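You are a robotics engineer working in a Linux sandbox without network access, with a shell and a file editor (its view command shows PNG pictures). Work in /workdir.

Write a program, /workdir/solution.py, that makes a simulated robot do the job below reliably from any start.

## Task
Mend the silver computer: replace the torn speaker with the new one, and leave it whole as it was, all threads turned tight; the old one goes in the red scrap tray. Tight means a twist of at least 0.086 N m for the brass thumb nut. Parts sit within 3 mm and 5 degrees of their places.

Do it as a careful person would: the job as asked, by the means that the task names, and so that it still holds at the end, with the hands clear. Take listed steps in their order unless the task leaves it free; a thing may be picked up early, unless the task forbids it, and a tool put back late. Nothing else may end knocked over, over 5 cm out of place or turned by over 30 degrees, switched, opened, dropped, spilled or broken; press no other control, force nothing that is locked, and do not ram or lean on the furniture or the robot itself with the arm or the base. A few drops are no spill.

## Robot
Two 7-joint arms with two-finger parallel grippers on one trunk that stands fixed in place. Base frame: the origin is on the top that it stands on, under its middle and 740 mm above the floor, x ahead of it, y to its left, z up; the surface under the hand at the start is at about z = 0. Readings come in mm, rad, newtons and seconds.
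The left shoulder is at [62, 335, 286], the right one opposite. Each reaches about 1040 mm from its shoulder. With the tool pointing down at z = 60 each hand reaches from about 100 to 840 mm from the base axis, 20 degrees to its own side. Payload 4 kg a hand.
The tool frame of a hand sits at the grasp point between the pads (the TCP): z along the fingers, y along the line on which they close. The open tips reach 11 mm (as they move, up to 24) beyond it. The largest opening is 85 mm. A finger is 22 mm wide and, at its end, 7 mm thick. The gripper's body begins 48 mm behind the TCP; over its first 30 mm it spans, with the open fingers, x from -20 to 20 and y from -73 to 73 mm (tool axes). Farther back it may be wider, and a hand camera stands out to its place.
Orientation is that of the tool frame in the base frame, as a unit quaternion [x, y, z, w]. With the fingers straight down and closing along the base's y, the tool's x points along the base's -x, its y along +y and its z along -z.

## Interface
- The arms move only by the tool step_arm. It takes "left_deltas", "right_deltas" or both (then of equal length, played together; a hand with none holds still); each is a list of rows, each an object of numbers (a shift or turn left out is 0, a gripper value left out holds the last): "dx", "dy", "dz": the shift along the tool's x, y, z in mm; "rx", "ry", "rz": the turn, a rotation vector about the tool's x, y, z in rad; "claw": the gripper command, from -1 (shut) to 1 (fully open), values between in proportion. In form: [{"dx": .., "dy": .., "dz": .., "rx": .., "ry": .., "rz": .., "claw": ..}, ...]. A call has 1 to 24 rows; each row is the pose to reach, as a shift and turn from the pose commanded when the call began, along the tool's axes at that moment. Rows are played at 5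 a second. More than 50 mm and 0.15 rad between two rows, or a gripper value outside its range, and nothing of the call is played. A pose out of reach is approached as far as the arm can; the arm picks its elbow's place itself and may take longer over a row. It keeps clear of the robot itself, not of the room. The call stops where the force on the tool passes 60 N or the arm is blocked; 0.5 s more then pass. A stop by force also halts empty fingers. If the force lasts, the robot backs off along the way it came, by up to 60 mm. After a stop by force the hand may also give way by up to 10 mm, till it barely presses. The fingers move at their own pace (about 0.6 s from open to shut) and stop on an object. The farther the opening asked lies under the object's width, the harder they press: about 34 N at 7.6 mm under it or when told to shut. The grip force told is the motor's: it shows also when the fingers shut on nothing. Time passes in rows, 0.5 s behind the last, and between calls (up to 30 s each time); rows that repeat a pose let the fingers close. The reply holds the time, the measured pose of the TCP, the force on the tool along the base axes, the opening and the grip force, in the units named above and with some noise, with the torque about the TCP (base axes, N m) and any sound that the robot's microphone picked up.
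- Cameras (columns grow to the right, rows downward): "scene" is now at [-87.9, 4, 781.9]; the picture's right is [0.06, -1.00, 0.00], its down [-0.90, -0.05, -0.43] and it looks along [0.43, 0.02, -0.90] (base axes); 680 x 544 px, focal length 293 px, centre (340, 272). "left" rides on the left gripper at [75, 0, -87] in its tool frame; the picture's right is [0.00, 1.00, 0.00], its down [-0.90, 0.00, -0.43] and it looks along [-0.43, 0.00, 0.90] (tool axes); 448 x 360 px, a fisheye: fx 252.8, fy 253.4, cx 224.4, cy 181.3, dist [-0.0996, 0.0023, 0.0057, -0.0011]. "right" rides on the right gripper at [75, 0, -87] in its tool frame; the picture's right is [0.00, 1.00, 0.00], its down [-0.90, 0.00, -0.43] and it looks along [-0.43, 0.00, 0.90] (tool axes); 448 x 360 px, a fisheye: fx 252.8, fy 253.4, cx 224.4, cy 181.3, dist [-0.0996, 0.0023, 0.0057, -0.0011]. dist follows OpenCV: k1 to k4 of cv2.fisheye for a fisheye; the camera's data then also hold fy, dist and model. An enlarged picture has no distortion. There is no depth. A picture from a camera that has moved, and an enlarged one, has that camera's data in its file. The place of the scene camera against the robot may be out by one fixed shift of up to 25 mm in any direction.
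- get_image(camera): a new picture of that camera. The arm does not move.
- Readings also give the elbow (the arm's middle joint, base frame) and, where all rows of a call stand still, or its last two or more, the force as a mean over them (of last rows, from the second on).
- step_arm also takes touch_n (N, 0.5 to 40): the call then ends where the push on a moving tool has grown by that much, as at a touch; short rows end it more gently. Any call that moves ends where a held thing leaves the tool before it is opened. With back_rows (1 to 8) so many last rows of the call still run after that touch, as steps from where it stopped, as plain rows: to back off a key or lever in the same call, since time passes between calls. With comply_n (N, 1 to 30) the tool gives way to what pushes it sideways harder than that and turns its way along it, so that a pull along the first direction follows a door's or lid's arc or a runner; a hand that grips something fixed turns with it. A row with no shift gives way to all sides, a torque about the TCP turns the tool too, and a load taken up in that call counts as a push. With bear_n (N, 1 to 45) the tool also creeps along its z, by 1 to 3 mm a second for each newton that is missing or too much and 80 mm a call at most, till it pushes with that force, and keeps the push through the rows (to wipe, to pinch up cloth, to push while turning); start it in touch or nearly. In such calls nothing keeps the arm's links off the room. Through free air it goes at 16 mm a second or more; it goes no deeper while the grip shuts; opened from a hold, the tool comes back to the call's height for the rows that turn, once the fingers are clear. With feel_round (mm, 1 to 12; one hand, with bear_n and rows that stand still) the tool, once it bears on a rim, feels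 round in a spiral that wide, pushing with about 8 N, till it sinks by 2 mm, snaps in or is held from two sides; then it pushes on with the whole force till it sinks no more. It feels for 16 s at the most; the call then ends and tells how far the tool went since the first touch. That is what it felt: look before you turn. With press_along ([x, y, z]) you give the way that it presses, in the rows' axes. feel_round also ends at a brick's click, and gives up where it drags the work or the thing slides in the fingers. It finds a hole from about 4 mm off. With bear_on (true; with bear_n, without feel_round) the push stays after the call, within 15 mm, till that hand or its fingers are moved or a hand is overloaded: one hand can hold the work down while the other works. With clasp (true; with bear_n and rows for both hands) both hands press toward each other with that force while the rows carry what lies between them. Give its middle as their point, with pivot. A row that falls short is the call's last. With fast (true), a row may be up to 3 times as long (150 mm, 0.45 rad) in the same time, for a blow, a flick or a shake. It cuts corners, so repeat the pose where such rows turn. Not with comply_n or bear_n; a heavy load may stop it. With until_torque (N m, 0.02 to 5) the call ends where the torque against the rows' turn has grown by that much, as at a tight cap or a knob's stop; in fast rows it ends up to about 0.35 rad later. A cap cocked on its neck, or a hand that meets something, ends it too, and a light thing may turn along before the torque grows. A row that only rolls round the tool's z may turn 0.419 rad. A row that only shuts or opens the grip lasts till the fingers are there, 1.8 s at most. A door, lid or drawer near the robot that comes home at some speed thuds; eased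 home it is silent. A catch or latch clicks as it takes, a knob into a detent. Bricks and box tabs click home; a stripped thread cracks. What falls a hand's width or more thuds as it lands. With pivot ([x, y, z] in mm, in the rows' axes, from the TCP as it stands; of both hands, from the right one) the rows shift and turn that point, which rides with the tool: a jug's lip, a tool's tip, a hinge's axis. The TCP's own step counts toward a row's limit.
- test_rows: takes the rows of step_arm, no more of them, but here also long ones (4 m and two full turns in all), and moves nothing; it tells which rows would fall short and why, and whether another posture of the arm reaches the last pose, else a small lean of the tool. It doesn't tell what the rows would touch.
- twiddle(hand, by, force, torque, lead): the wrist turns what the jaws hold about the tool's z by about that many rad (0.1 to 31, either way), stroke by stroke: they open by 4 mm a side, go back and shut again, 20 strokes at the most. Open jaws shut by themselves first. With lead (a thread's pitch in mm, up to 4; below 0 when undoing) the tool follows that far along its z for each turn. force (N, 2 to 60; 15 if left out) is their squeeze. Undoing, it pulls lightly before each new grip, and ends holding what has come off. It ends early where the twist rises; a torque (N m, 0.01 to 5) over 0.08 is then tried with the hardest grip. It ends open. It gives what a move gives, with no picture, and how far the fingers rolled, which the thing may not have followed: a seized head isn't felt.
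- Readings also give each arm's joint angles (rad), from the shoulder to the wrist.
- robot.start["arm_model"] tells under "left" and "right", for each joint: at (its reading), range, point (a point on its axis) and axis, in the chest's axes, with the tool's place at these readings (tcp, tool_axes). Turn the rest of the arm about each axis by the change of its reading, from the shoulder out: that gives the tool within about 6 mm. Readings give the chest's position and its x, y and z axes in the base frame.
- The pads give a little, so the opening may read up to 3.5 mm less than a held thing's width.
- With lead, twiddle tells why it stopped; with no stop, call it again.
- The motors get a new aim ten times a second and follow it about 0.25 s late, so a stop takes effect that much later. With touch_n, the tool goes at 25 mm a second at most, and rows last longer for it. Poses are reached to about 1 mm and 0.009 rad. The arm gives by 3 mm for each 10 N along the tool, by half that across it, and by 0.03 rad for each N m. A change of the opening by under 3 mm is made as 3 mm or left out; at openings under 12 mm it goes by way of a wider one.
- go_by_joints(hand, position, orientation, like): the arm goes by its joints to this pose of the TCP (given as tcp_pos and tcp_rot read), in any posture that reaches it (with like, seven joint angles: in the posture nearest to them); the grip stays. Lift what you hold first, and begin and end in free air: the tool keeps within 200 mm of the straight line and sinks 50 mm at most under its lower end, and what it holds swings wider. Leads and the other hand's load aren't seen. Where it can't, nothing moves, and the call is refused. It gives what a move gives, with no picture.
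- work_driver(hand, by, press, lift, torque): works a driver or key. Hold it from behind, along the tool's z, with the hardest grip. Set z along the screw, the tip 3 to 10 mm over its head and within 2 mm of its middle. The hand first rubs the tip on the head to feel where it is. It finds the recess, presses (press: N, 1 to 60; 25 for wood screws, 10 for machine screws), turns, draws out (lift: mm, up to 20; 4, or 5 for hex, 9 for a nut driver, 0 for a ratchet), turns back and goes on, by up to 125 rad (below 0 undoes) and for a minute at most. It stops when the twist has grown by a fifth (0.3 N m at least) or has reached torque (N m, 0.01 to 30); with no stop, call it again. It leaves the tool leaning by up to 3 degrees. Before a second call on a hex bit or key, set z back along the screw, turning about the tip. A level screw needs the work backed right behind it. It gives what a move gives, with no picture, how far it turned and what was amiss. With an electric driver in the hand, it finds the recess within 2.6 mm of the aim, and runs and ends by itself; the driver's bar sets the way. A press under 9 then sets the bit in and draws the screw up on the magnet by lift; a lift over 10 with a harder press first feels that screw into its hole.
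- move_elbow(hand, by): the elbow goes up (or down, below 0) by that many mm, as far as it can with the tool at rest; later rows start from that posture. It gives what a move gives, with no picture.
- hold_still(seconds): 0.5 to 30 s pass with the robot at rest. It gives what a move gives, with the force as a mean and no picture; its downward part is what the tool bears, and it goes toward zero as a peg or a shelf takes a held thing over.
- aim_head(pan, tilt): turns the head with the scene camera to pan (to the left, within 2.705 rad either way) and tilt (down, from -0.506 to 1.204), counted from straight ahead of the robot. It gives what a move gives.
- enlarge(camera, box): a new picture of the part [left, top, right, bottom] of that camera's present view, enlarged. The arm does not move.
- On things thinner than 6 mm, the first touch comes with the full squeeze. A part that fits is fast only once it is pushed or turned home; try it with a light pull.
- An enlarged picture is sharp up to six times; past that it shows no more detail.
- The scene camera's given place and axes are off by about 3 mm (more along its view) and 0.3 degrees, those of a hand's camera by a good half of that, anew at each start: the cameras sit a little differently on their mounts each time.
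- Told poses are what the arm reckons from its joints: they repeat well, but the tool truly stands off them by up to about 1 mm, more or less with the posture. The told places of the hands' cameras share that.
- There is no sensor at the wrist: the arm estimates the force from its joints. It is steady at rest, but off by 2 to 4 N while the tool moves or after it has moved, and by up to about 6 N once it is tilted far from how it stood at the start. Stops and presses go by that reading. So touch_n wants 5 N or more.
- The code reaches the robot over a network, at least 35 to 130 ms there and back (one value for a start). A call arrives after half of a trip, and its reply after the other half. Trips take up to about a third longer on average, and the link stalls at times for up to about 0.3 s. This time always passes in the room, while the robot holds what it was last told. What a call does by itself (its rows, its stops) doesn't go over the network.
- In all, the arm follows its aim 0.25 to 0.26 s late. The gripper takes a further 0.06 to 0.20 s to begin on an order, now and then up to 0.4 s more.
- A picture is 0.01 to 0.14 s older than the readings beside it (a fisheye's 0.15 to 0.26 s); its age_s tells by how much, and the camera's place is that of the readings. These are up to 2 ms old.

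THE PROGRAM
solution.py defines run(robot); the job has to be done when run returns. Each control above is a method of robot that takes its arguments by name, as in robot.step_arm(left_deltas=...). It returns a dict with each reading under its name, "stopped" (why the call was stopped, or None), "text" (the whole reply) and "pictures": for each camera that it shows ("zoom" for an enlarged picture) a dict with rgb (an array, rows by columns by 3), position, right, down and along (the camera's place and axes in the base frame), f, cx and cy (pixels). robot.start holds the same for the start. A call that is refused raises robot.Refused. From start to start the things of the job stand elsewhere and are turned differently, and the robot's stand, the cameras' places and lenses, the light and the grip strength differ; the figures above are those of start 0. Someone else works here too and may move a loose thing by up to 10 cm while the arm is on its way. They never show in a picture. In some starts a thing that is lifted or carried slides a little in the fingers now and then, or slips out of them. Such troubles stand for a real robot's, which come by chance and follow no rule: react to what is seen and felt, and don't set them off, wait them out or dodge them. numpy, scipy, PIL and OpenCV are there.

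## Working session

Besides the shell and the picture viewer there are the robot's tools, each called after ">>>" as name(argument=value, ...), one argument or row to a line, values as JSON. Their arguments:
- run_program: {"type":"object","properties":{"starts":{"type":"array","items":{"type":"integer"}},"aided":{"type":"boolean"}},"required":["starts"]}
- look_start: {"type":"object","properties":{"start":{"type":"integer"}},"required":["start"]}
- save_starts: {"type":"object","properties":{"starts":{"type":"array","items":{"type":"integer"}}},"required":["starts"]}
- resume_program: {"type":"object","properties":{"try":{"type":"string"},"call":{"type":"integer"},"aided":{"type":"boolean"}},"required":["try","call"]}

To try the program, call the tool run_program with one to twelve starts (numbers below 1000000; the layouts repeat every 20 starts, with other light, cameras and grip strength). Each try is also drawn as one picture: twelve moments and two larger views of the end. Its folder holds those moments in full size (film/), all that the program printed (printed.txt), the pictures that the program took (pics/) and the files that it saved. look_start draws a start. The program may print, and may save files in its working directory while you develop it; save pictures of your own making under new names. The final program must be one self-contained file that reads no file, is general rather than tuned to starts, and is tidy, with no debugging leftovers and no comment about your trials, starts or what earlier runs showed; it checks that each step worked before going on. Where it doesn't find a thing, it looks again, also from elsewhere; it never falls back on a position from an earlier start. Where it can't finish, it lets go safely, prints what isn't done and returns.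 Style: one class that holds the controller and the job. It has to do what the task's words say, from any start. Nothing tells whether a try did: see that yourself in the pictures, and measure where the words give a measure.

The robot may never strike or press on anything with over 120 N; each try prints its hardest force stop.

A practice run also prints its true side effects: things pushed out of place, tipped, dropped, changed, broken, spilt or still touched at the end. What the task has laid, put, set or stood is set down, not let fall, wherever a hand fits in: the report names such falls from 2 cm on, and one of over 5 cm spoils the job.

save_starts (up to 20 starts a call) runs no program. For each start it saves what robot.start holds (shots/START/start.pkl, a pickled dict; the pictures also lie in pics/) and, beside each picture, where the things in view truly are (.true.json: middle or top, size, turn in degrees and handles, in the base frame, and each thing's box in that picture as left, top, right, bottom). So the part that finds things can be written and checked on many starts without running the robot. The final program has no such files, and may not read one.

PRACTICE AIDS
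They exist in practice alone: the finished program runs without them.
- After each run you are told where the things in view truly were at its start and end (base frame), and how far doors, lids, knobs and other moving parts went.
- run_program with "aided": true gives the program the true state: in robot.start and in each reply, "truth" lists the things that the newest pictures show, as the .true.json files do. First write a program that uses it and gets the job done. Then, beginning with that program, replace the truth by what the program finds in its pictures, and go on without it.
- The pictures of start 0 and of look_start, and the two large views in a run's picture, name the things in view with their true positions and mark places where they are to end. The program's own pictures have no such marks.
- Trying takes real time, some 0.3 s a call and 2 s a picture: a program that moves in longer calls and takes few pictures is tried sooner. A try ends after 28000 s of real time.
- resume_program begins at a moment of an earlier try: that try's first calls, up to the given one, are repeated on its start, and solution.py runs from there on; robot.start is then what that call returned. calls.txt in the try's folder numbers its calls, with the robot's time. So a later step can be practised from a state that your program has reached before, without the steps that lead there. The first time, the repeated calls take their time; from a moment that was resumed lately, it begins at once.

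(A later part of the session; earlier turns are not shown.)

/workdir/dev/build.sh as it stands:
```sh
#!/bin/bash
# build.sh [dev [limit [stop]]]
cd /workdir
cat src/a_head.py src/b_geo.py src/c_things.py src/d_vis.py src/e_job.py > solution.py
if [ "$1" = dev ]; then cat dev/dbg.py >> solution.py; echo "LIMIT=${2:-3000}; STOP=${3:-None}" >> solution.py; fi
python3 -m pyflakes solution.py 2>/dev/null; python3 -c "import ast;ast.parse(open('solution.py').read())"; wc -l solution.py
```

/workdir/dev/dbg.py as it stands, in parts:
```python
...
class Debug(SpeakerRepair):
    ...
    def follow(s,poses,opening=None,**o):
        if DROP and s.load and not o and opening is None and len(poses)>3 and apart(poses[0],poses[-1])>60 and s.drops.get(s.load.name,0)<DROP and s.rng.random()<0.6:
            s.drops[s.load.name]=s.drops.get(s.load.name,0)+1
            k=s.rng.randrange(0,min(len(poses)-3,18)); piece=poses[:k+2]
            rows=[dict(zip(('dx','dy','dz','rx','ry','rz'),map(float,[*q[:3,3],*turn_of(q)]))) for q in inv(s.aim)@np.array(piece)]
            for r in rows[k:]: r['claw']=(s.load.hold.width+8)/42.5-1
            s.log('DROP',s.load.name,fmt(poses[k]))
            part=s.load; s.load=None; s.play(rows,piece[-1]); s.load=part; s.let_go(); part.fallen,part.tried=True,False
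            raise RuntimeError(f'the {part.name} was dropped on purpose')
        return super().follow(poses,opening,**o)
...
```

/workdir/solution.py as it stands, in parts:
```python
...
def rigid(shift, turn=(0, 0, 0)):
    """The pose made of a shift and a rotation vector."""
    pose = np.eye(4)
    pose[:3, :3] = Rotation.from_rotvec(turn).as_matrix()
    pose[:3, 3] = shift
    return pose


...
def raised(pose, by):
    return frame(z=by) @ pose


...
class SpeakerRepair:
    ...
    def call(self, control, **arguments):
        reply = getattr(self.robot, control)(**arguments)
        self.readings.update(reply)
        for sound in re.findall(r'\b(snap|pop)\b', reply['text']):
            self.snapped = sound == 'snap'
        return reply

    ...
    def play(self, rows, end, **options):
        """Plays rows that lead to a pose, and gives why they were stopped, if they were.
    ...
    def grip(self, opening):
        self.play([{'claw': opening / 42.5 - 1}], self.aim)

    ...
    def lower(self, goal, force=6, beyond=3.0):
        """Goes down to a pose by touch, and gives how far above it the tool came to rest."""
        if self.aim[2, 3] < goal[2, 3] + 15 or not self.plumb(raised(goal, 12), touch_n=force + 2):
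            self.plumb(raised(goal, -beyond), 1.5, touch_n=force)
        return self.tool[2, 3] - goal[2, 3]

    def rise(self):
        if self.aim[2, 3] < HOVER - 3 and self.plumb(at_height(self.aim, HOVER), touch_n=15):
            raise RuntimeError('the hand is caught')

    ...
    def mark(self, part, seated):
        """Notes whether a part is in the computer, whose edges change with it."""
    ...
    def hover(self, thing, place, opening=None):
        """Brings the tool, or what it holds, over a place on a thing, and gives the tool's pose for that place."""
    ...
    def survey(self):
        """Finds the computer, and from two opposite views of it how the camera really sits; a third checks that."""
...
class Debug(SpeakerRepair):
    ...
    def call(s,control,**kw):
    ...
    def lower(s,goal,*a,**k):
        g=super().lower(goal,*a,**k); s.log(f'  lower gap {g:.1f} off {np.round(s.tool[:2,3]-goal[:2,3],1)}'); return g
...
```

```bash
cd /workdir; cat dev/e12.py; for d in runs/008_start0 runs/009_start0 runs/012_start0; do echo == $d; grep -n -i -B1 -A3 "twist\|rolled" $d/printed.txt | cut -c1-260 | head -50; done
```

```text
def run(robot):
    d = Dev(robot); h='right'
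    x,y=202.3,130.9; R=down(-140)
    d.move(h,[x,y,75],R,opening=23,hold=2); d.move(h,[x,y,53.8],R,step=5,touch_n=6)
    def tw(**kw):
        t=time.time(); r=d.call('twiddle',hand=h,**kw)
        print(kw,round(time.time()-t),'|',' '.join(l for l in r['text'].split('\n') if not l.startswith(('left','right_','right j','chest','head','time')))[:200], r['right_moment'], round(d.yaw(d.pose(h)[1])))
        d.image(h,'p'); print('     ',[(t['centre'],t['yaw']) for t in d.r['truth'] if 'nut' in t['name'] and t['centre'][0]<250])
    tw(by=-2.0,lead=-0.7,force=30)
    for tq in (0.05,0.09,0.13,0.17,0.22,0.3,0.4,0.55,0.8): tw(by=4,lead=0.7,force=15,torque=tq)
== runs/008_start0
3-[tw] t=153.0 right p=[202.5 131.   56.2] yaw=99.8 z=[ 0.008  0.004 -1.   ] F=[-0.7, 0.2, -0.3] M=[-0.04, -0.23, -0.01] open=22.8 grip=0.0
4:      >> fingers rolled: -15.882 | strokes: 6
5-139.09970951080322 [0.695, 1.011, -1.044, 1.691, 1.005, 1.065, 2.803]
6-    T brass thumb nut [203.0, 130.0, 35.0] 98.0 0 [30.0, 39.0]
7-    T brass thumb nut [299.0, 130.0, 33.0] -90.0 0 [28.0, 37.0]
8-[tw] t=220.8 right p=[203.  130.3  57.3] yaw=99.7 z=[-0.003  0.003 -1.   ] F=[-1.9, -0.3, -0.2] M=[-0.05, -0.36, 0.07] open=24.0 grip=0.1
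9:      >> fingers rolled: -12.566 | strokes: 5
10-102.19743919372559 [0.681, 1.018, -1.059, 1.688, 1.004, 1.073, 2.806]
11-    T brass thumb nut [203.0, 130.0, 36.0] 95.0 0 [32.0, 41.0]
12-    T brass thumb nut [299.0, 130.0, 33.0] -90.0 0 [28.0, 37.0]
13-[tw] t=287.1 right p=[203.6 131.1  64.6] yaw=99.3 z=[-0.003 -0.    -1.   ] F=[-0.5, -0.1, -0.2] M=[-0.05, -0.16, -0.15] open=14.8 grip=33.6
14:      >> fingers rolled: -12.566 | strokes: 5 | stopped: it has come off its thread and is still held
15-104.80960202217102 [0.677, 1.012, -1.072, 1.676, 0.988, 1.093, 2.815]
16-    T brass thumb nut [203.0, 131.0, 43.0] 92.0 1 [39.0, 48.0]
17-    T brass thumb nut [299.0, 130.0, 33.0] -90.0 0 [28.0, 37.0]
== runs/009_start0
62-[tw] t=209.5 right p=[202.1 130.9  59.6] yaw=152.7 z=[-0.004  0.001 -1.   ] F=[-0.2, -1.2, 0.7] M=[0.1, -0.21, 0.04] open=23.1 grip=0.1
63:      >> fingers rolled: 10.001 | strokes: 4
64-46.10271120071411 [1.466, 0.721, 0.309, 1.719, -0.305, 0.749, -1.48]
65-    T brass thumb nut [202.0, 130.0, 36.0] -7.0 0 [31.0, 40.0]
66-    T brass thumb nut [298.0, 130.0, 33.0] -90.0 0 [28.0, 37.0]
== runs/012_start0
53-[tw] t=541.6 right p=[202.2 130.7  54.9] yaw=161.6 z=[-0.006  0.003 -1.   ] F=[-0.4, -0.1, 0.5] M=[0.08, -0.03, 0.03] open=21.9 grip=0.1
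54:      >> fingers rolled: 8.116 | strokes: 4 | stopped: the twist at the wrist rose to the torque asked for
55-51.17106294631958
56-    T brass thumb nut [202.0, 130.0, 33.0] 139.0 0 [28.0, 37.0]
57-    T brass thumb nut [470.0, 191.0, 13.0] 113.0 0 [8.0, 17.0]
--
59-[tw] t=552.5 right p=[202.3 130.5  54.8] yaw=156.8 z=[-0.009  0.006 -1.   ] F=[-0.9, -1.0, 0.4] M=[-0.01, -0.02, -0.06] open=21.9 grip=0.0
60:      >> fingers rolled: 0.035 | strokes: 2 | stopped: the twist at the wrist rose to the torque asked for
61-17.134220123291016
62-    T brass thumb nut [202.0, 130.0, 33.0] 134.0 0 [28.0, 37.0]
63-    T brass thumb nut [470.0, 191.0, 13.0] 113.0 0 [8.0, 17.0]
```

```bash
cd /workdir; grep -l "'torque': 0.17" runs/*/printed.txt; for f in $(grep -l "'torque': 0.17" runs/*/printed.txt); do cut -c1-260 $f | tail -24; done; sed -n 40,75p runs/012_start0/printed.txt | cut -c1-200
```

```text
runs/015_start0/printed.txt
{'by': -2.0, 'lead': -0.7, 'force': 30} 20 | fingers rolled: -2.007 strokes: 2 [-0.19, -0.28, 0.06] -26
      [([203.0, 130.0, 33.0], 24.0)]
{'by': 4, 'lead': 0.7, 'force': 15, 'torque': 0.05} 26 | fingers rolled: 1.239 strokes: 3 stopped: the twist at the wrist rose to the torque asked for [-0.04, -0.11, -0.07] -96
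      [([203.0, 130.0, 33.0], -46.0)]
{'by': 4, 'lead': 0.7, 'force': 15, 'torque': 0.09} 31 | fingers rolled: 1.012 strokes: 2 stopped: the twist at the wrist rose to the torque asked for [-0.2, -0.07, 0.15] -109
      [([203.0, 130.0, 33.0], -117.0)]
{'by': 4, 'lead': 0.7, 'force': 15, 'torque': 0.13} 18 | fingers rolled: 0.035 strokes: 2 stopped: the twist at the wrist rose to the torque asked for [-0.03, -0.16, 0.07] -131
      [([203.0, 130.0, 33.0], -144.0)]
{'by': 4, 'lead': 0.7, 'force': 15, 'torque': 0.17} 19 | fingers rolled: 0.314 strokes: 2 stopped: the twist at the wrist rose to the torque asked for [-0.06, -0.08, 0.02] -153
      [([203.0, 130.0, 33.0], -170.0)]
{'by': 4, 'lead': 0.7, 'force': 15, 'torque': 0.22} 30 | fingers rolled: 3.997 strokes: 3 [-0.03, -0.22, 0.1] -200
      [([203.0, 130.0, 33.0], 172.0)]
{'by': 4, 'lead': 0.7, 'force': 15, 'torque': 0.3} 46 | fingers rolled: 2.548 strokes: 5 stopped: the twist at the wrist rose to the torque asked for [-0.01, -0.07, 0.07] -172
      [([203.0, 130.0, 33.0], 170.0)]
{'by': 4, 'lead': 0.7, 'force': 15, 'torque': 0.4} 46 | fingers rolled: 3.997 strokes: 4 [0.0, -0.19, 0.02] -220
      [([203.0, 130.0, 33.0], 168.0)]
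{'by': 4, 'lead': 0.7, 'force': 15, 'torque': 0.55} 31 | fingers rolled: 3.997 strokes: 2 [-0.15, -0.06, -0.02] -267
      [([203.0, 130.0, 33.0], 96.0)]
{'by': 4, 'lead': 0.7, 'force': 15, 'torque': 0.8} 37 | fingers rolled: 3.997 strokes: 3 [-0.13, -0.06, -0.02] -135
      [([203.0, 130.0, 33.0], 96.0)]
    T brass thumb nut [470.0, 191.0, 13.0] 113.0 0 [8.0, 17.0]
[in] t=462.5 right p=[202.3 130.9  56.8] yaw=54.8 z=[ 0.003  0.004 -1.   ] F=[0.0, -0.4, 1.1] M=[-0.19, -0.06, -0.08] open=13.9 grip=34.0
    T brass thumb nut [202.0, 130.0, 36.0] -102.0 0 [31.0, 40.0]
    T brass thumb nut [470.0, 191.0, 13.0] 113.0 0 [8.0, 17.0]
[in] t=475.9 right p=[202.  130.3  55.9] yaw=54.9 z=[ 0.    -0.004 -1.   ] F=[-3.3, -1.6, -0.5] M=[0.0, -0.19, 0.06] open=13.9 grip=33.8
    T brass thumb nut [202.0, 130.0, 35.0] -102.0 0 [31.0, 40.0]
    T brass thumb nut [470.0, 191.0, 13.0] 113.0 0 [8.0, 17.0]
[in] t=489.0 right p=[202.3 130.8  56. ] yaw=54.9 z=[-0.001  0.002 -1.   ] F=[0.5, -1.1, -0.4] M=[-0.03, -0.05, 0.09] open=13.9 grip=34.3
    T brass thumb nut [202.0, 130.0, 34.0] -102.0 0 [30.0, 39.0]
    T brass thumb nut [470.0, 191.0, 13.0] 113.0 0 [8.0, 17.0]
[in] t=501.9 right p=[202.2 130.3  55.9] yaw=54.7 z=[ 0.001 -0.002 -1.   ] F=[-0.3, -0.8, -0.1] M=[0.02, -0.17, 0.09] open=13.9 grip=33.8
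    T brass thumb nut [202.0, 130.0, 34.0] -102.0 0 [29.0, 38.0]
    T brass thumb nut [470.0, 191.0, 13.0] 113.0 0 [8.0, 17.0]
[tw] t=541.6 right p=[202.2 130.7  54.9] yaw=161.6 z=[-0.006  0.003 -1.   ] F=[-0.4, -0.1, 0.5] M=[0.08, -0.03, 0.03] open=21.9 grip=0.1
      >> fingers rolled: 8.116 | strokes: 4 | stopped: the twist at the wrist rose to the torque asked for
51.17106294631958
    T brass thumb nut [202.0, 130.0, 33.0] 139.0 0 [28.0, 37.0]
    T brass thumb nut [470.0, 191.0, 13.0] 113.0 0 [8.0, 17.0]
    T silver computer [308.0, 189.0, 22.0] -90.0 0 [8.0, 35.0]
[tw] t=552.5 right p=[202.3 130.5  54.8] yaw=156.8 z=[-0.009  0.006 -1.   ] F=[-0.9, -1.0, 0.4] M=[-0.01, -0.02, -0.06] open=21.9 grip=0.0
      >> fingers rolled: 0.035 | strokes: 2 | stopped: the twist at the wrist rose to the torque asked for
17.134220123291016
    T brass thumb nut [202.0, 130.0, 33.0] 134.0 0 [28.0, 37.0]
    T brass thumb nut [470.0, 191.0, 13.0] 113.0 0 [8.0, 17.0]
    T silver computer [308.0, 189.0, 22.0] -90.0 0 [8.0, 35.0]
[fetch] t=561.4 right p=[469.   42.4  44.4] yaw=-90.1 z=[ 0.003  0.006 -1.   ] F=[-6.4, -1.6, 18.4] M=[-0.08, 0.05, 0.03] open=0.0 grip=23.7
    T green speaker guard [471.0, 19.0, 14.0] -91.0 0 [8.0, 20.0]
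[touch] t=567.8 right p=[266.2  82.6  50.2] yaw=-89.8 z=[-0.006  0.003 -1.   ] F=[-1.2, -0.6, 2.3] M=[-0.01, -0.16, 0.06] open=0.0 grip=27.6
      >> stopped in row 5 (right hand): the force on the tool changed by as much as was asked; the commanded pose now lies on the row's line, as far along as the tool got
    T green speaker guard [471.0, 19.0, 14.0] -91.0 0 [8.0, 20.0]
[push] t=569.0 right p=[266.2  82.6  50.1] yaw=-89.8 z=[-0.006 -0.    -1.   ] F=[-1.4, -1.0, 4.1] M=[-0.02, -0.13, 0.05] open=0.0 grip=23.9
[push] t=570.1 right p=[266.2  82.7  50. ] yaw=-89.8 z=[-0.003 -0.    -1.   ] F=[-1.7, -1.5, 6.3] M=[-0.06, -0.14, 0.05] open=0.0 grip=23.8
[push] t=571.2 right p=[266.2  82.7  49.9] yaw=-89.8 z=[-0.003 -0.    -1.   ] F=[-2.0, -2.0, 8.4] M=[-0.09, -0.15, 0.04] open=0.0 grip=23.5
[push] t=572.4 right p=[266.2  82.8  49.8] yaw=-89.8 z=[-0.003 -0.    -1.   ] F=[-2.5, -3.0, 12.6] M=[-0.14, -0.12, 0.05] open=0.0 grip=23.6
[push] t=573.5 right p=[266.2  82.9  49.8] yaw=-89.8 z=[-0.004 -0.001 -1.   ] F=[-2.8, -3.7, 14.9] M=[-0.17, -0.12, 0.05] open=0.0 grip=23.7
    T green speaker guard [471.0, 19.0, 14.0] -91.0 0 [8.0, 20.0]
```

```bash
cd /workdir; cat > dev/e18.py <<'E'

def run(robot):
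    l = robot.get_image(camera='left')['pictures']['left']
    r = robot.get_image(camera='right')
    robot.start = {**robot.start, **robot.hold_still(seconds=0.5), 'pictures': {'left': l, 'right': r['pictures']['right']}}
    d = Debug(robot); d.hand = 'right'; d.aim = d.tool
    if not FRESH: d.old.seated = False; d.mark(d.new, True)
    d.survey()
    def yaws():
        t = robot.get_image(camera='right').get('truth') or []
        return [(x['centre'][0], x['centre'][2], x['yaw']) for x in t if 'nut' in x['name'] and 'centre' in x]
    def mean():
        m = [d.call('hold_still', seconds=0.5)['right_moment'][2] for _ in range(24)]
        return f'{np.mean(m):.3f} (+-{np.std(m)/5:.3f})'
    for nut in d.nuts:
        nut.hold = nut.holds[0]
        goal = d.hover(d.computer, nut.seat @ nut.hold.pose, nut.hold.opening)
        print(nut.name, 'before', yaws())
        d.lower(raised(goal, 0.5), beyond=0)
        d.grip(0)
        print('  gripped', mean())
        d.play([{'rz': 0.008 * (k + 1)} for k in range(8)], d.aim @ rigid((0, 0, 0), (0, 0, 0.064)))
        print('  loaded', mean())
        d.grip(24)
        print('  released', mean(), yaws())
        for tq in (0.09, 0.12, 0.15, 0.2, 0.3, 0.55, 0.55):
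            r = d.call('twiddle', hand='right', by=4, lead=0.7, force=18, torque=tq); d.aim = d.tool
            print('  ', tq, r['fingers rolled'], 'twist' in r['text'], yaws())
        d.rise()
FRESH = False
E
dev/build.sh dev 1500; cat dev/e18.py >> solution.py
```

```text
1386 solution.py
```

>>> resume_program(
  try="runs/029_start100",
  call=379,
  aided=true,
)

```text
start 100: the program ran to its end; ended at 1413 s after 207 calls; force stops 0; side effects: none; picture: runs/032_start100/film.png
truly, at the start (base frame, mm): new speaker middle [220.0, -143.0, 14.0], turned -144.0 degrees; speaker bracket middle [251.0, 130.0, 30.0], turned -90.0 degrees; brass thumb nut middle [203.0, 130.0, 33.0], turned -90.0 degrees; brass thumb nut middle [299.0, 130.0, 33.0], turned -90.0 degrees; green speaker guard middle [266.0, 61.0, 23.0], turned -90.0 degrees; white speaker link middle [287.0, 183.0, 30.0], turned -90.0 degrees; torn speaker middle [253.0, 115.0, 20.0], turned -90.0 degrees; red scrap tray top [436.0, -141.0, 12.0], turned -90.0 degrees; red scrap tray middle [436.0, -141.0, 18.0], turned -90.0 degrees; silver computer middle [309.0, 189.0, 22.0], turned -90.0 degrees; repair work board middle [351.0, 159.0, 4.0], turned -90.0 degrees; speaker leaflet middle [630.0, 207.0, 133.0], turned -90.0 degrees
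truly, at the end (base frame, mm): new speaker middle [254.0, 114.0, 20.0], turned -90.0 degrees; speaker bracket middle [252.0, 129.0, 30.0], turned -90.0 degrees; brass thumb nut middle [204.0, 130.0, 33.0], turned -9.0 degrees; brass thumb nut middle [300.0, 130.0, 33.0], turned 116.0 degrees; green speaker guard middle [267.0, 61.0, 23.0], turned -90.0 degrees; white speaker link middle [288.0, 183.0, 30.0], turned -90.0 degrees; torn speaker middle [430.0, -140.0, 18.0], turned -89.0 degrees; red scrap tray top [436.0, -141.0, 12.0], turned -90.0 degrees; repair work board middle [351.0, 159.0, 4.0], turned -90.0 degrees; silver computer middle [310.0, 189.0, 22.0], turned -90.0 degrees; red scrap tray middle [436.0, -141.0, 18.0], turned -90.0 degrees; speaker leaflet middle [630.0, 207.0, 133.0], turned -90.0 degrees; purple cloth middle [375.0, 710.0, 14.0], its own corners [[258.0, 761.0, 12.0], [280.0, 651.0, 1.0], [426.0, 612.0, 1.0], [464.0, 821.0, 1.0]], 34% lying open
near thumb nut before [(204.0, 33.0, 86.0), (300.0, 33.0, 171.0)]
  gripped 0.152 (+-0.010)
  loaded 0.024 (+-0.014)
  released 0.017 (+-0.002) [(204.0, 33.0, 86.0), (300.0, 33.0, 171.0)]
   0.09 0.0 True [(204.0, 33.0, 86.0), (300.0, 33.0, 171.0)]
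   0.12 0.035 True [(204.0, 33.0, 86.0), (300.0, 33.0, 171.0)]
   0.15 0.367 True [(204.0, 33.0, 86.0), (300.0, 33.0, 171.0)]
   0.2 0.035 True [(204.0, 33.0, 86.0), (300.0, 33.0, 171.0)]
   0.3 3.997 False [(204.0, 33.0, 74.0), (300.0, 33.0, 171.0)]
   0.55 3.997 False [(204.0, 33.0, 40.0), (300.0, 33.0, 171.0)]
   0.55 3.997 False [(204.0, 33.0, -9.0), (300.0, 33.0, 171.0)]
far thumb nut before [(204.0, 33.0, -9.0), (300.0, 33.0, 171.0)]
  gripped 0.123 (+-0.012)
  loaded -0.091 (+-0.014)
  released -0.198 (+-0.002) [(204.0, 33.0, -9.0), (300.0, 33.0, 165.0)]
   0.09 0.0 True [(204.0, 33.0, -9.0), (300.0, 33.0, 158.0)]
   0.12 0.017 True [(204.0, 33.0, -9.0), (300.0, 33.0, 153.0)]
   0.15 0.017 True [(204.0, 33.0, -9.0), (300.0, 33.0, 151.0)]
   0.2 0.035 True [(204.0, 33.0, -9.0), (300.0, 33.0, 149.0)]
   0.3 0.035 True [(204.0, 33.0, -9.0), (300.0, 33.0, 142.0)]
   0.55 3.997 False [(204.0, 33.0, -9.0), (300.0, 33.0, 119.0)]
   0.55 3.997 False [(204.0, 33.0, -9.0), (300.0, 33.0, 116.0)]
```

```bash
cd /workdir; cat > dev/e19.py <<'E'

def run(robot):
    FRESH = robot.start['time_s'] < 1
    if not FRESH:
        l = robot.get_image(camera='left')['pictures']['left']
        r = robot.get_image(camera='right')
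        robot.start = {**robot.start, **robot.hold_still(seconds=0.5), 'pictures': {'left': l, 'right': r['pictures']['right']}}
    d = Debug(robot)
    if not FRESH: d.hand = 'right'; d.aim = d.tool; d.old.seated = False; d.mark(d.new, True)
    d.survey()
    def yaws():
        t = robot.get_image(camera='right').get('truth') or []
        return [x['yaw'] for x in sorted([x for x in t if 'nut' in x['name'] and 'centre' in x], key=lambda x: x['centre'][0])]
    print([x for x in robot.get_image(camera='right')['truth'] if 'nut' in x['name']][:1])
    for nut in d.nuts:
        nut.hold = nut.holds[0]
        goal = d.hover(d.computer, nut.seat @ nut.hold.pose, nut.hold.opening)
        print(nut.name, 'before', yaws())
        d.lower(raised(goal, 0.5), beyond=0)
        for by, tq in ((-4.5, 0), (6, 0.03), (-2.5, 0), (6, 0.05), (-2.5, 0), (6, 0.05), (-2.5, 0), (6, 0.075), (6, 0.075), (6, 0.09), (6, 0.14), (6, 0.14)):
            r = d.call('twiddle', hand='right', by=by, lead=0.7 * np.sign(by), force=18 if tq else 50, **({'torque': tq} if tq else {})); d.aim = d.tool
            print('  ', by, tq, r['fingers rolled'], 'twist' in r['text'], yaws())
        d.rise()
E
dev/build.sh dev 2000; cat dev/e19.py >> solution.py
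```

```text
1386 solution.py
```

>>> resume_program(
  try="runs/029_start100",
  call=379,
  aided=true,
)

```text
start 100: the program ran to its end; ended at 1411 s after 75 calls; force stops 0; side effects: none; picture: runs/033_start100/film.png
truly, at the start (base frame, mm): new speaker middle [220.0, -143.0, 14.0], turned -144.0 degrees; speaker bracket middle [251.0, 130.0, 30.0], turned -90.0 degrees; brass thumb nut middle [203.0, 130.0, 33.0], turned -90.0 degrees; brass thumb nut middle [299.0, 130.0, 33.0], turned -90.0 degrees; green speaker guard middle [266.0, 61.0, 23.0], turned -90.0 degrees; white speaker link middle [287.0, 183.0, 30.0], turned -90.0 degrees; torn speaker middle [253.0, 115.0, 20.0], turned -90.0 degrees; red scrap tray top [436.0, -141.0, 12.0], turned -90.0 degrees; red scrap tray middle [436.0, -141.0, 18.0], turned -90.0 degrees; silver computer middle [309.0, 189.0, 22.0], turned -90.0 degrees; repair work board middle [351.0, 159.0, 4.0], turned -90.0 degrees; speaker leaflet middle [630.0, 207.0, 133.0], turned -90.0 degrees
truly, at the end (base frame, mm): new speaker middle [254.0, 114.0, 20.0], turned -90.0 degrees; speaker bracket middle [252.0, 130.0, 30.0], turned -91.0 degrees; brass thumb nut middle [204.0, 130.0, 33.0], turned 145.0 degrees; brass thumb nut middle [300.0, 130.0, 33.0], turned 162.0 degrees; green speaker guard middle [267.0, 61.0, 23.0], turned -90.0 degrees; white speaker link middle [288.0, 183.0, 30.0], turned -90.0 degrees; torn speaker middle [430.0, -140.0, 18.0], turned -89.0 degrees; red scrap tray top [436.0, -141.0, 12.0], turned -90.0 degrees; repair work board middle [351.0, 159.0, 4.0], turned -90.0 degrees; silver computer middle [310.0, 189.0, 22.0], turned -90.0 degrees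; red scrap tray middle [436.0, -141.0, 18.0], turned -90.0 degrees; speaker leaflet middle [630.0, 207.0, 133.0], turned -90.0 degrees; purple cloth middle [375.0, 710.0, 14.0], its own corners [[258.0, 761.0, 12.0], [280.0, 651.0, 1.0], [426.0, 612.0, 1.0], [464.0, 821.0, 1.0]], 34% lying open
[{'name': 'brass thumb nut', 'centre': [204.0, 130.0, 33.0], 'size': [15.0, 15.0, 9.0], 'yaw': 86.0, 'tilt': 0, 'foot_top_z': [28.0, 37.0]}]
near thumb nut before [86.0, 171.0]
   -4.5 0 -4.503 False [-38.0, 171.0]
   6 0.03 1.274 True [-119.0, 171.0]
   -2.5 0 -2.496 False [25.0, 171.0]
   6 0.05 2.81 True [-160.0, 171.0]
   -2.5 0 -2.496 False [-16.0, 171.0]
   6 0.05 1.868 True [-128.0, 171.0]
   -2.5 0 -2.496 False [16.0, 171.0]
   6 0.075 3.159 True [-174.0, 171.0]
   6 0.075 0.017 True [-175.0, 171.0]
   6 0.09 0.035 True [-179.0, 171.0]
   6 0.14 0.489 True [153.0, 171.0]
   6 0.14 0.035 True [145.0, 171.0]
far thumb nut before [145.0, 171.0]
   -4.5 0 -4.503 False [145.0, 56.0]
   6 0.03 0.681 True [145.0, 19.0]
   -2.5 0 -2.496 False [145.0, 164.0]
   6 0.05 4.904 True [145.0, -123.0]
   -2.5 0 -2.496 False [145.0, 21.0]
   6 0.05 2.321 True [145.0, -125.0]
   -2.5 0 -2.496 False [145.0, 15.0]
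   6 0.075 2.775 True [145.0, -143.0]
   6 0.075 0.489 True [145.0, -170.0]
   6 0.09 0.035 True [145.0, -171.0]
   6 0.14 0.89 True [145.0, 167.0]
   6 0.14 0.035 True [145.0, 162.0]
```

>>> run_program(
  starts=[100,102],
  aided=true,
)

```text
start 100: the program ran to its end; ended at 429 s after 76 calls; force stops 0; side effects: none; picture: runs/034_start100/film.png
truly, at the start (base frame, mm): new speaker middle [220.0, -143.0, 14.0], turned -144.0 degrees; speaker bracket middle [251.0, 130.0, 30.0], turned -90.0 degrees; brass thumb nut middle [203.0, 130.0, 33.0], turned -90.0 degrees; brass thumb nut middle [299.0, 130.0, 33.0], turned -90.0 degrees; green speaker guard middle [266.0, 61.0, 23.0], turned -90.0 degrees; white speaker link middle [287.0, 183.0, 30.0], turned -90.0 degrees; torn speaker middle [253.0, 115.0, 20.0], turned -90.0 degrees; red scrap tray top [436.0, -141.0, 12.0], turned -90.0 degrees; red scrap tray middle [436.0, -141.0, 18.0], turned -90.0 degrees; silver computer middle [309.0, 189.0, 22.0], turned -90.0 degrees; repair work board middle [351.0, 159.0, 4.0], turned -90.0 degrees; speaker leaflet middle [630.0, 207.0, 133.0], turned -90.0 degrees
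truly, at the end (base frame, mm): new speaker middle [220.0, -143.0, 14.0], turned -144.0 degrees; speaker bracket middle [251.0, 130.0, 30.0], turned -91.0 degrees; brass thumb nut middle [203.0, 130.0, 33.0], turned -138.0 degrees; brass thumb nut middle [299.0, 130.0, 33.0], turned -135.0 degrees; green speaker guard middle [266.0, 61.0, 23.0], turned -90.0 degrees; white speaker link middle [287.0, 183.0, 30.0], turned -90.0 degrees; torn speaker middle [252.0, 115.0, 20.0], turned -90.0 degrees; red scrap tray top [436.0, -141.0, 12.0], turned -90.0 degrees; repair work board middle [351.0, 159.0, 4.0], turned -90.0 degrees; silver computer middle [309.0, 189.0, 22.0], turned -90.0 degrees; red scrap tray middle [436.0, -141.0, 18.0], turned -90.0 degrees; speaker leaflet middle [630.0, 207.0, 133.0], turned -90.0 degrees; purple cloth middle [375.0, 710.0, 14.0], its own corners [[258.0, 761.0, 12.0], [280.0, 651.0, 1.0], [426.0, 612.0, 1.0], [464.0, 821.0, 1.0]], 34% lying open
[{'name': 'brass thumb nut', 'centre': [203.0, 130.0, 33.0], 'size': [15.0, 15.0, 9.0], 'yaw': -90.0, 'tilt': 0, 'foot_top_z': [28.0, 37.0]}]
near thumb nut before [-90.0, -90.0]
   -4.5 0 -4.503 False [168.0, -90.0]
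   6 0.03 2.618 True [17.0, -90.0]
   -2.5 0 -2.496 False [160.0, -90.0]
   6 0.05 3.979 True [-79.0, -90.0]
   -2.5 0 -2.496 False [62.0, -90.0]
   6 0.05 1.815 True [-49.0, -90.0]
   -2.5 0 -2.496 False [96.0, -90.0]
   6 0.075 3.159 True [-91.0, -90.0]
   6 0.075 0.035 True [-93.0, -90.0]
   6 0.09 0.035 True [-105.0, -90.0]
   6 0.14 0.803 True [-132.0, -90.0]
   6 0.14 0.035 True [-138.0, -90.0]
far thumb nut before [-138.0, -90.0]
   -4.5 0 -4.503 False [-138.0, 168.0]
   6 0.03 1.466 True [-138.0, 84.0]
   -2.5 0 -2.496 False [-138.0, -133.0]
   6 0.05 5.131 True [-138.0, -68.0]
   -2.5 0 -2.496 False [-138.0, 78.0]
   6 0.05 2.723 True [-138.0, -73.0]
   -2.5 0 -2.496 False [-138.0, 70.0]
   6 0.075 3.159 True [-138.0, -101.0]
   6 0.075 0.0 True [-138.0, -102.0]
   6 0.09 0.035 True [-138.0, -105.0]
   6 0.14 0.977 True [-138.0, -130.0]
   6 0.14 0.035 True [-138.0, -135.0]

start 102: the program ran to its end; ended at 442 s after 76 calls; force stops 0; side effects: none; picture: runs/034_start102/film.png
truly, at the start (base frame, mm): new speaker middle [240.0, -178.0, 14.0], turned 48.0 degrees; speaker bracket middle [251.0, 130.0, 30.0], turned -90.0 degrees; brass thumb nut middle [203.0, 130.0, 33.0], turned -90.0 degrees; brass thumb nut middle [299.0, 130.0, 33.0], turned -90.0 degrees; green speaker guard middle [266.0, 61.0, 23.0], turned -90.0 degrees; white speaker link middle [287.0, 183.0, 30.0], turned -90.0 degrees; torn speaker middle [253.0, 115.0, 20.0], turned -90.0 degrees; red scrap tray top [436.0, -141.0, 12.0], turned -90.0 degrees; red scrap tray middle [436.0, -141.0, 18.0], turned -90.0 degrees; silver computer middle [309.0, 189.0, 22.0], turned -90.0 degrees; repair work board middle [351.0, 159.0, 4.0], turned -90.0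 degrees; speaker leaflet middle [625.0, 197.0, 133.0], turned -89.0 degrees
truly, at the end (base frame, mm): new speaker middle [240.0, -178.0, 14.0], turned 48.0 degrees; speaker bracket middle [251.0, 130.0, 30.0], turned -91.0 degrees; brass thumb nut middle [203.0, 130.0, 33.0], turned -139.0 degrees; brass thumb nut middle [299.0, 130.0, 33.0], turned -141.0 degrees; green speaker guard middle [266.0, 61.0, 23.0], turned -90.0 degrees; white speaker link middle [287.0, 183.0, 30.0], turned -90.0 degrees; torn speaker middle [252.0, 114.0, 20.0], turned -90.0 degrees; red scrap tray top [436.0, -141.0, 12.0], turned -90.0 degrees; repair work board middle [351.0, 159.0, 4.0], turned -90.0 degrees; silver computer middle [309.0, 189.0, 22.0], turned -90.0 degrees; red scrap tray middle [436.0, -141.0, 18.0], turned -90.0 degrees; speaker leaflet middle [625.0, 197.0, 133.0], turned -89.0 degrees; purple cloth middle [375.0, 710.0, 14.0], its own corners [[257.0, 761.0, 12.0], [280.0, 652.0, 1.0], [426.0, 612.0, 1.0], [464.0, 821.0, 1.0]], 34% lying open
[{'name': 'brass thumb nut', 'centre': [203.0, 130.0, 33.0], 'size': [15.0, 15.0, 9.0], 'yaw': -90.0, 'tilt': 0, 'foot_top_z': [28.0, 37.0]}]
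near thumb nut before [-90.0, -90.0]
   -4.5 0 -4.503 False [168.0, -90.0]
   6 0.03 2.985 True [-7.0, -90.0]
   -2.5 0 -2.496 False [135.0, -90.0]
   6 0.05 3.613 True [-84.0, -90.0]
   -2.5 0 -2.496 False [57.0, -90.0]
   6 0.05 2.321 True [-84.0, -90.0]
   -2.5 0 -2.496 False [61.0, -90.0]
   6 0.075 2.723 True [-89.0, -90.0]
   6 0.075 0.035 True [-92.0, -90.0]
   6 0.09 0.035 True [-105.0, -90.0]
   6 0.14 0.96 True [-133.0, -90.0]
   6 0.14 0.035 True [-139.0, -90.0]
far thumb nut before [-139.0, -90.0]
   -4.5 0 -4.503 False [-139.0, 167.0]
   6 0.03 1.274 True [-139.0, 95.0]
   -2.5 0 -2.496 False [-139.0, -122.0]
   6 0.05 5.498 True [-139.0, -116.0]
   -2.5 0 -2.496 False [-139.0, 30.0]
   6 0.05 1.082 True [-139.0, -30.0]
   -2.5 0 -2.496 False [-139.0, 114.0]
   6 0.075 3.351 True [-139.0, -84.0]
   6 0.075 0.035 True [-139.0, -90.0]
   6 0.09 0.035 True [-139.0, -96.0]
   6 0.14 0.716 True [-139.0, -129.0]
   6 0.14 0.017 True [-139.0, -141.0]
```

```bash
cd /workdir; sed -i "s/s.rng.random()<0.6:/s.rng.random()<(0.7 if s.load.name in ('bracket','torn speaker','new speaker') else 0.08):/" dev/dbg.py; dev/build.sh dev 3400; echo "DROP=2" >> solution.py; tail -3 solution.py
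```

```text
1386 solution.py
    print('calls',d.n,'real',round(time.time()-d.t0))
LIMIT=3400; STOP=None
DROP=2
```

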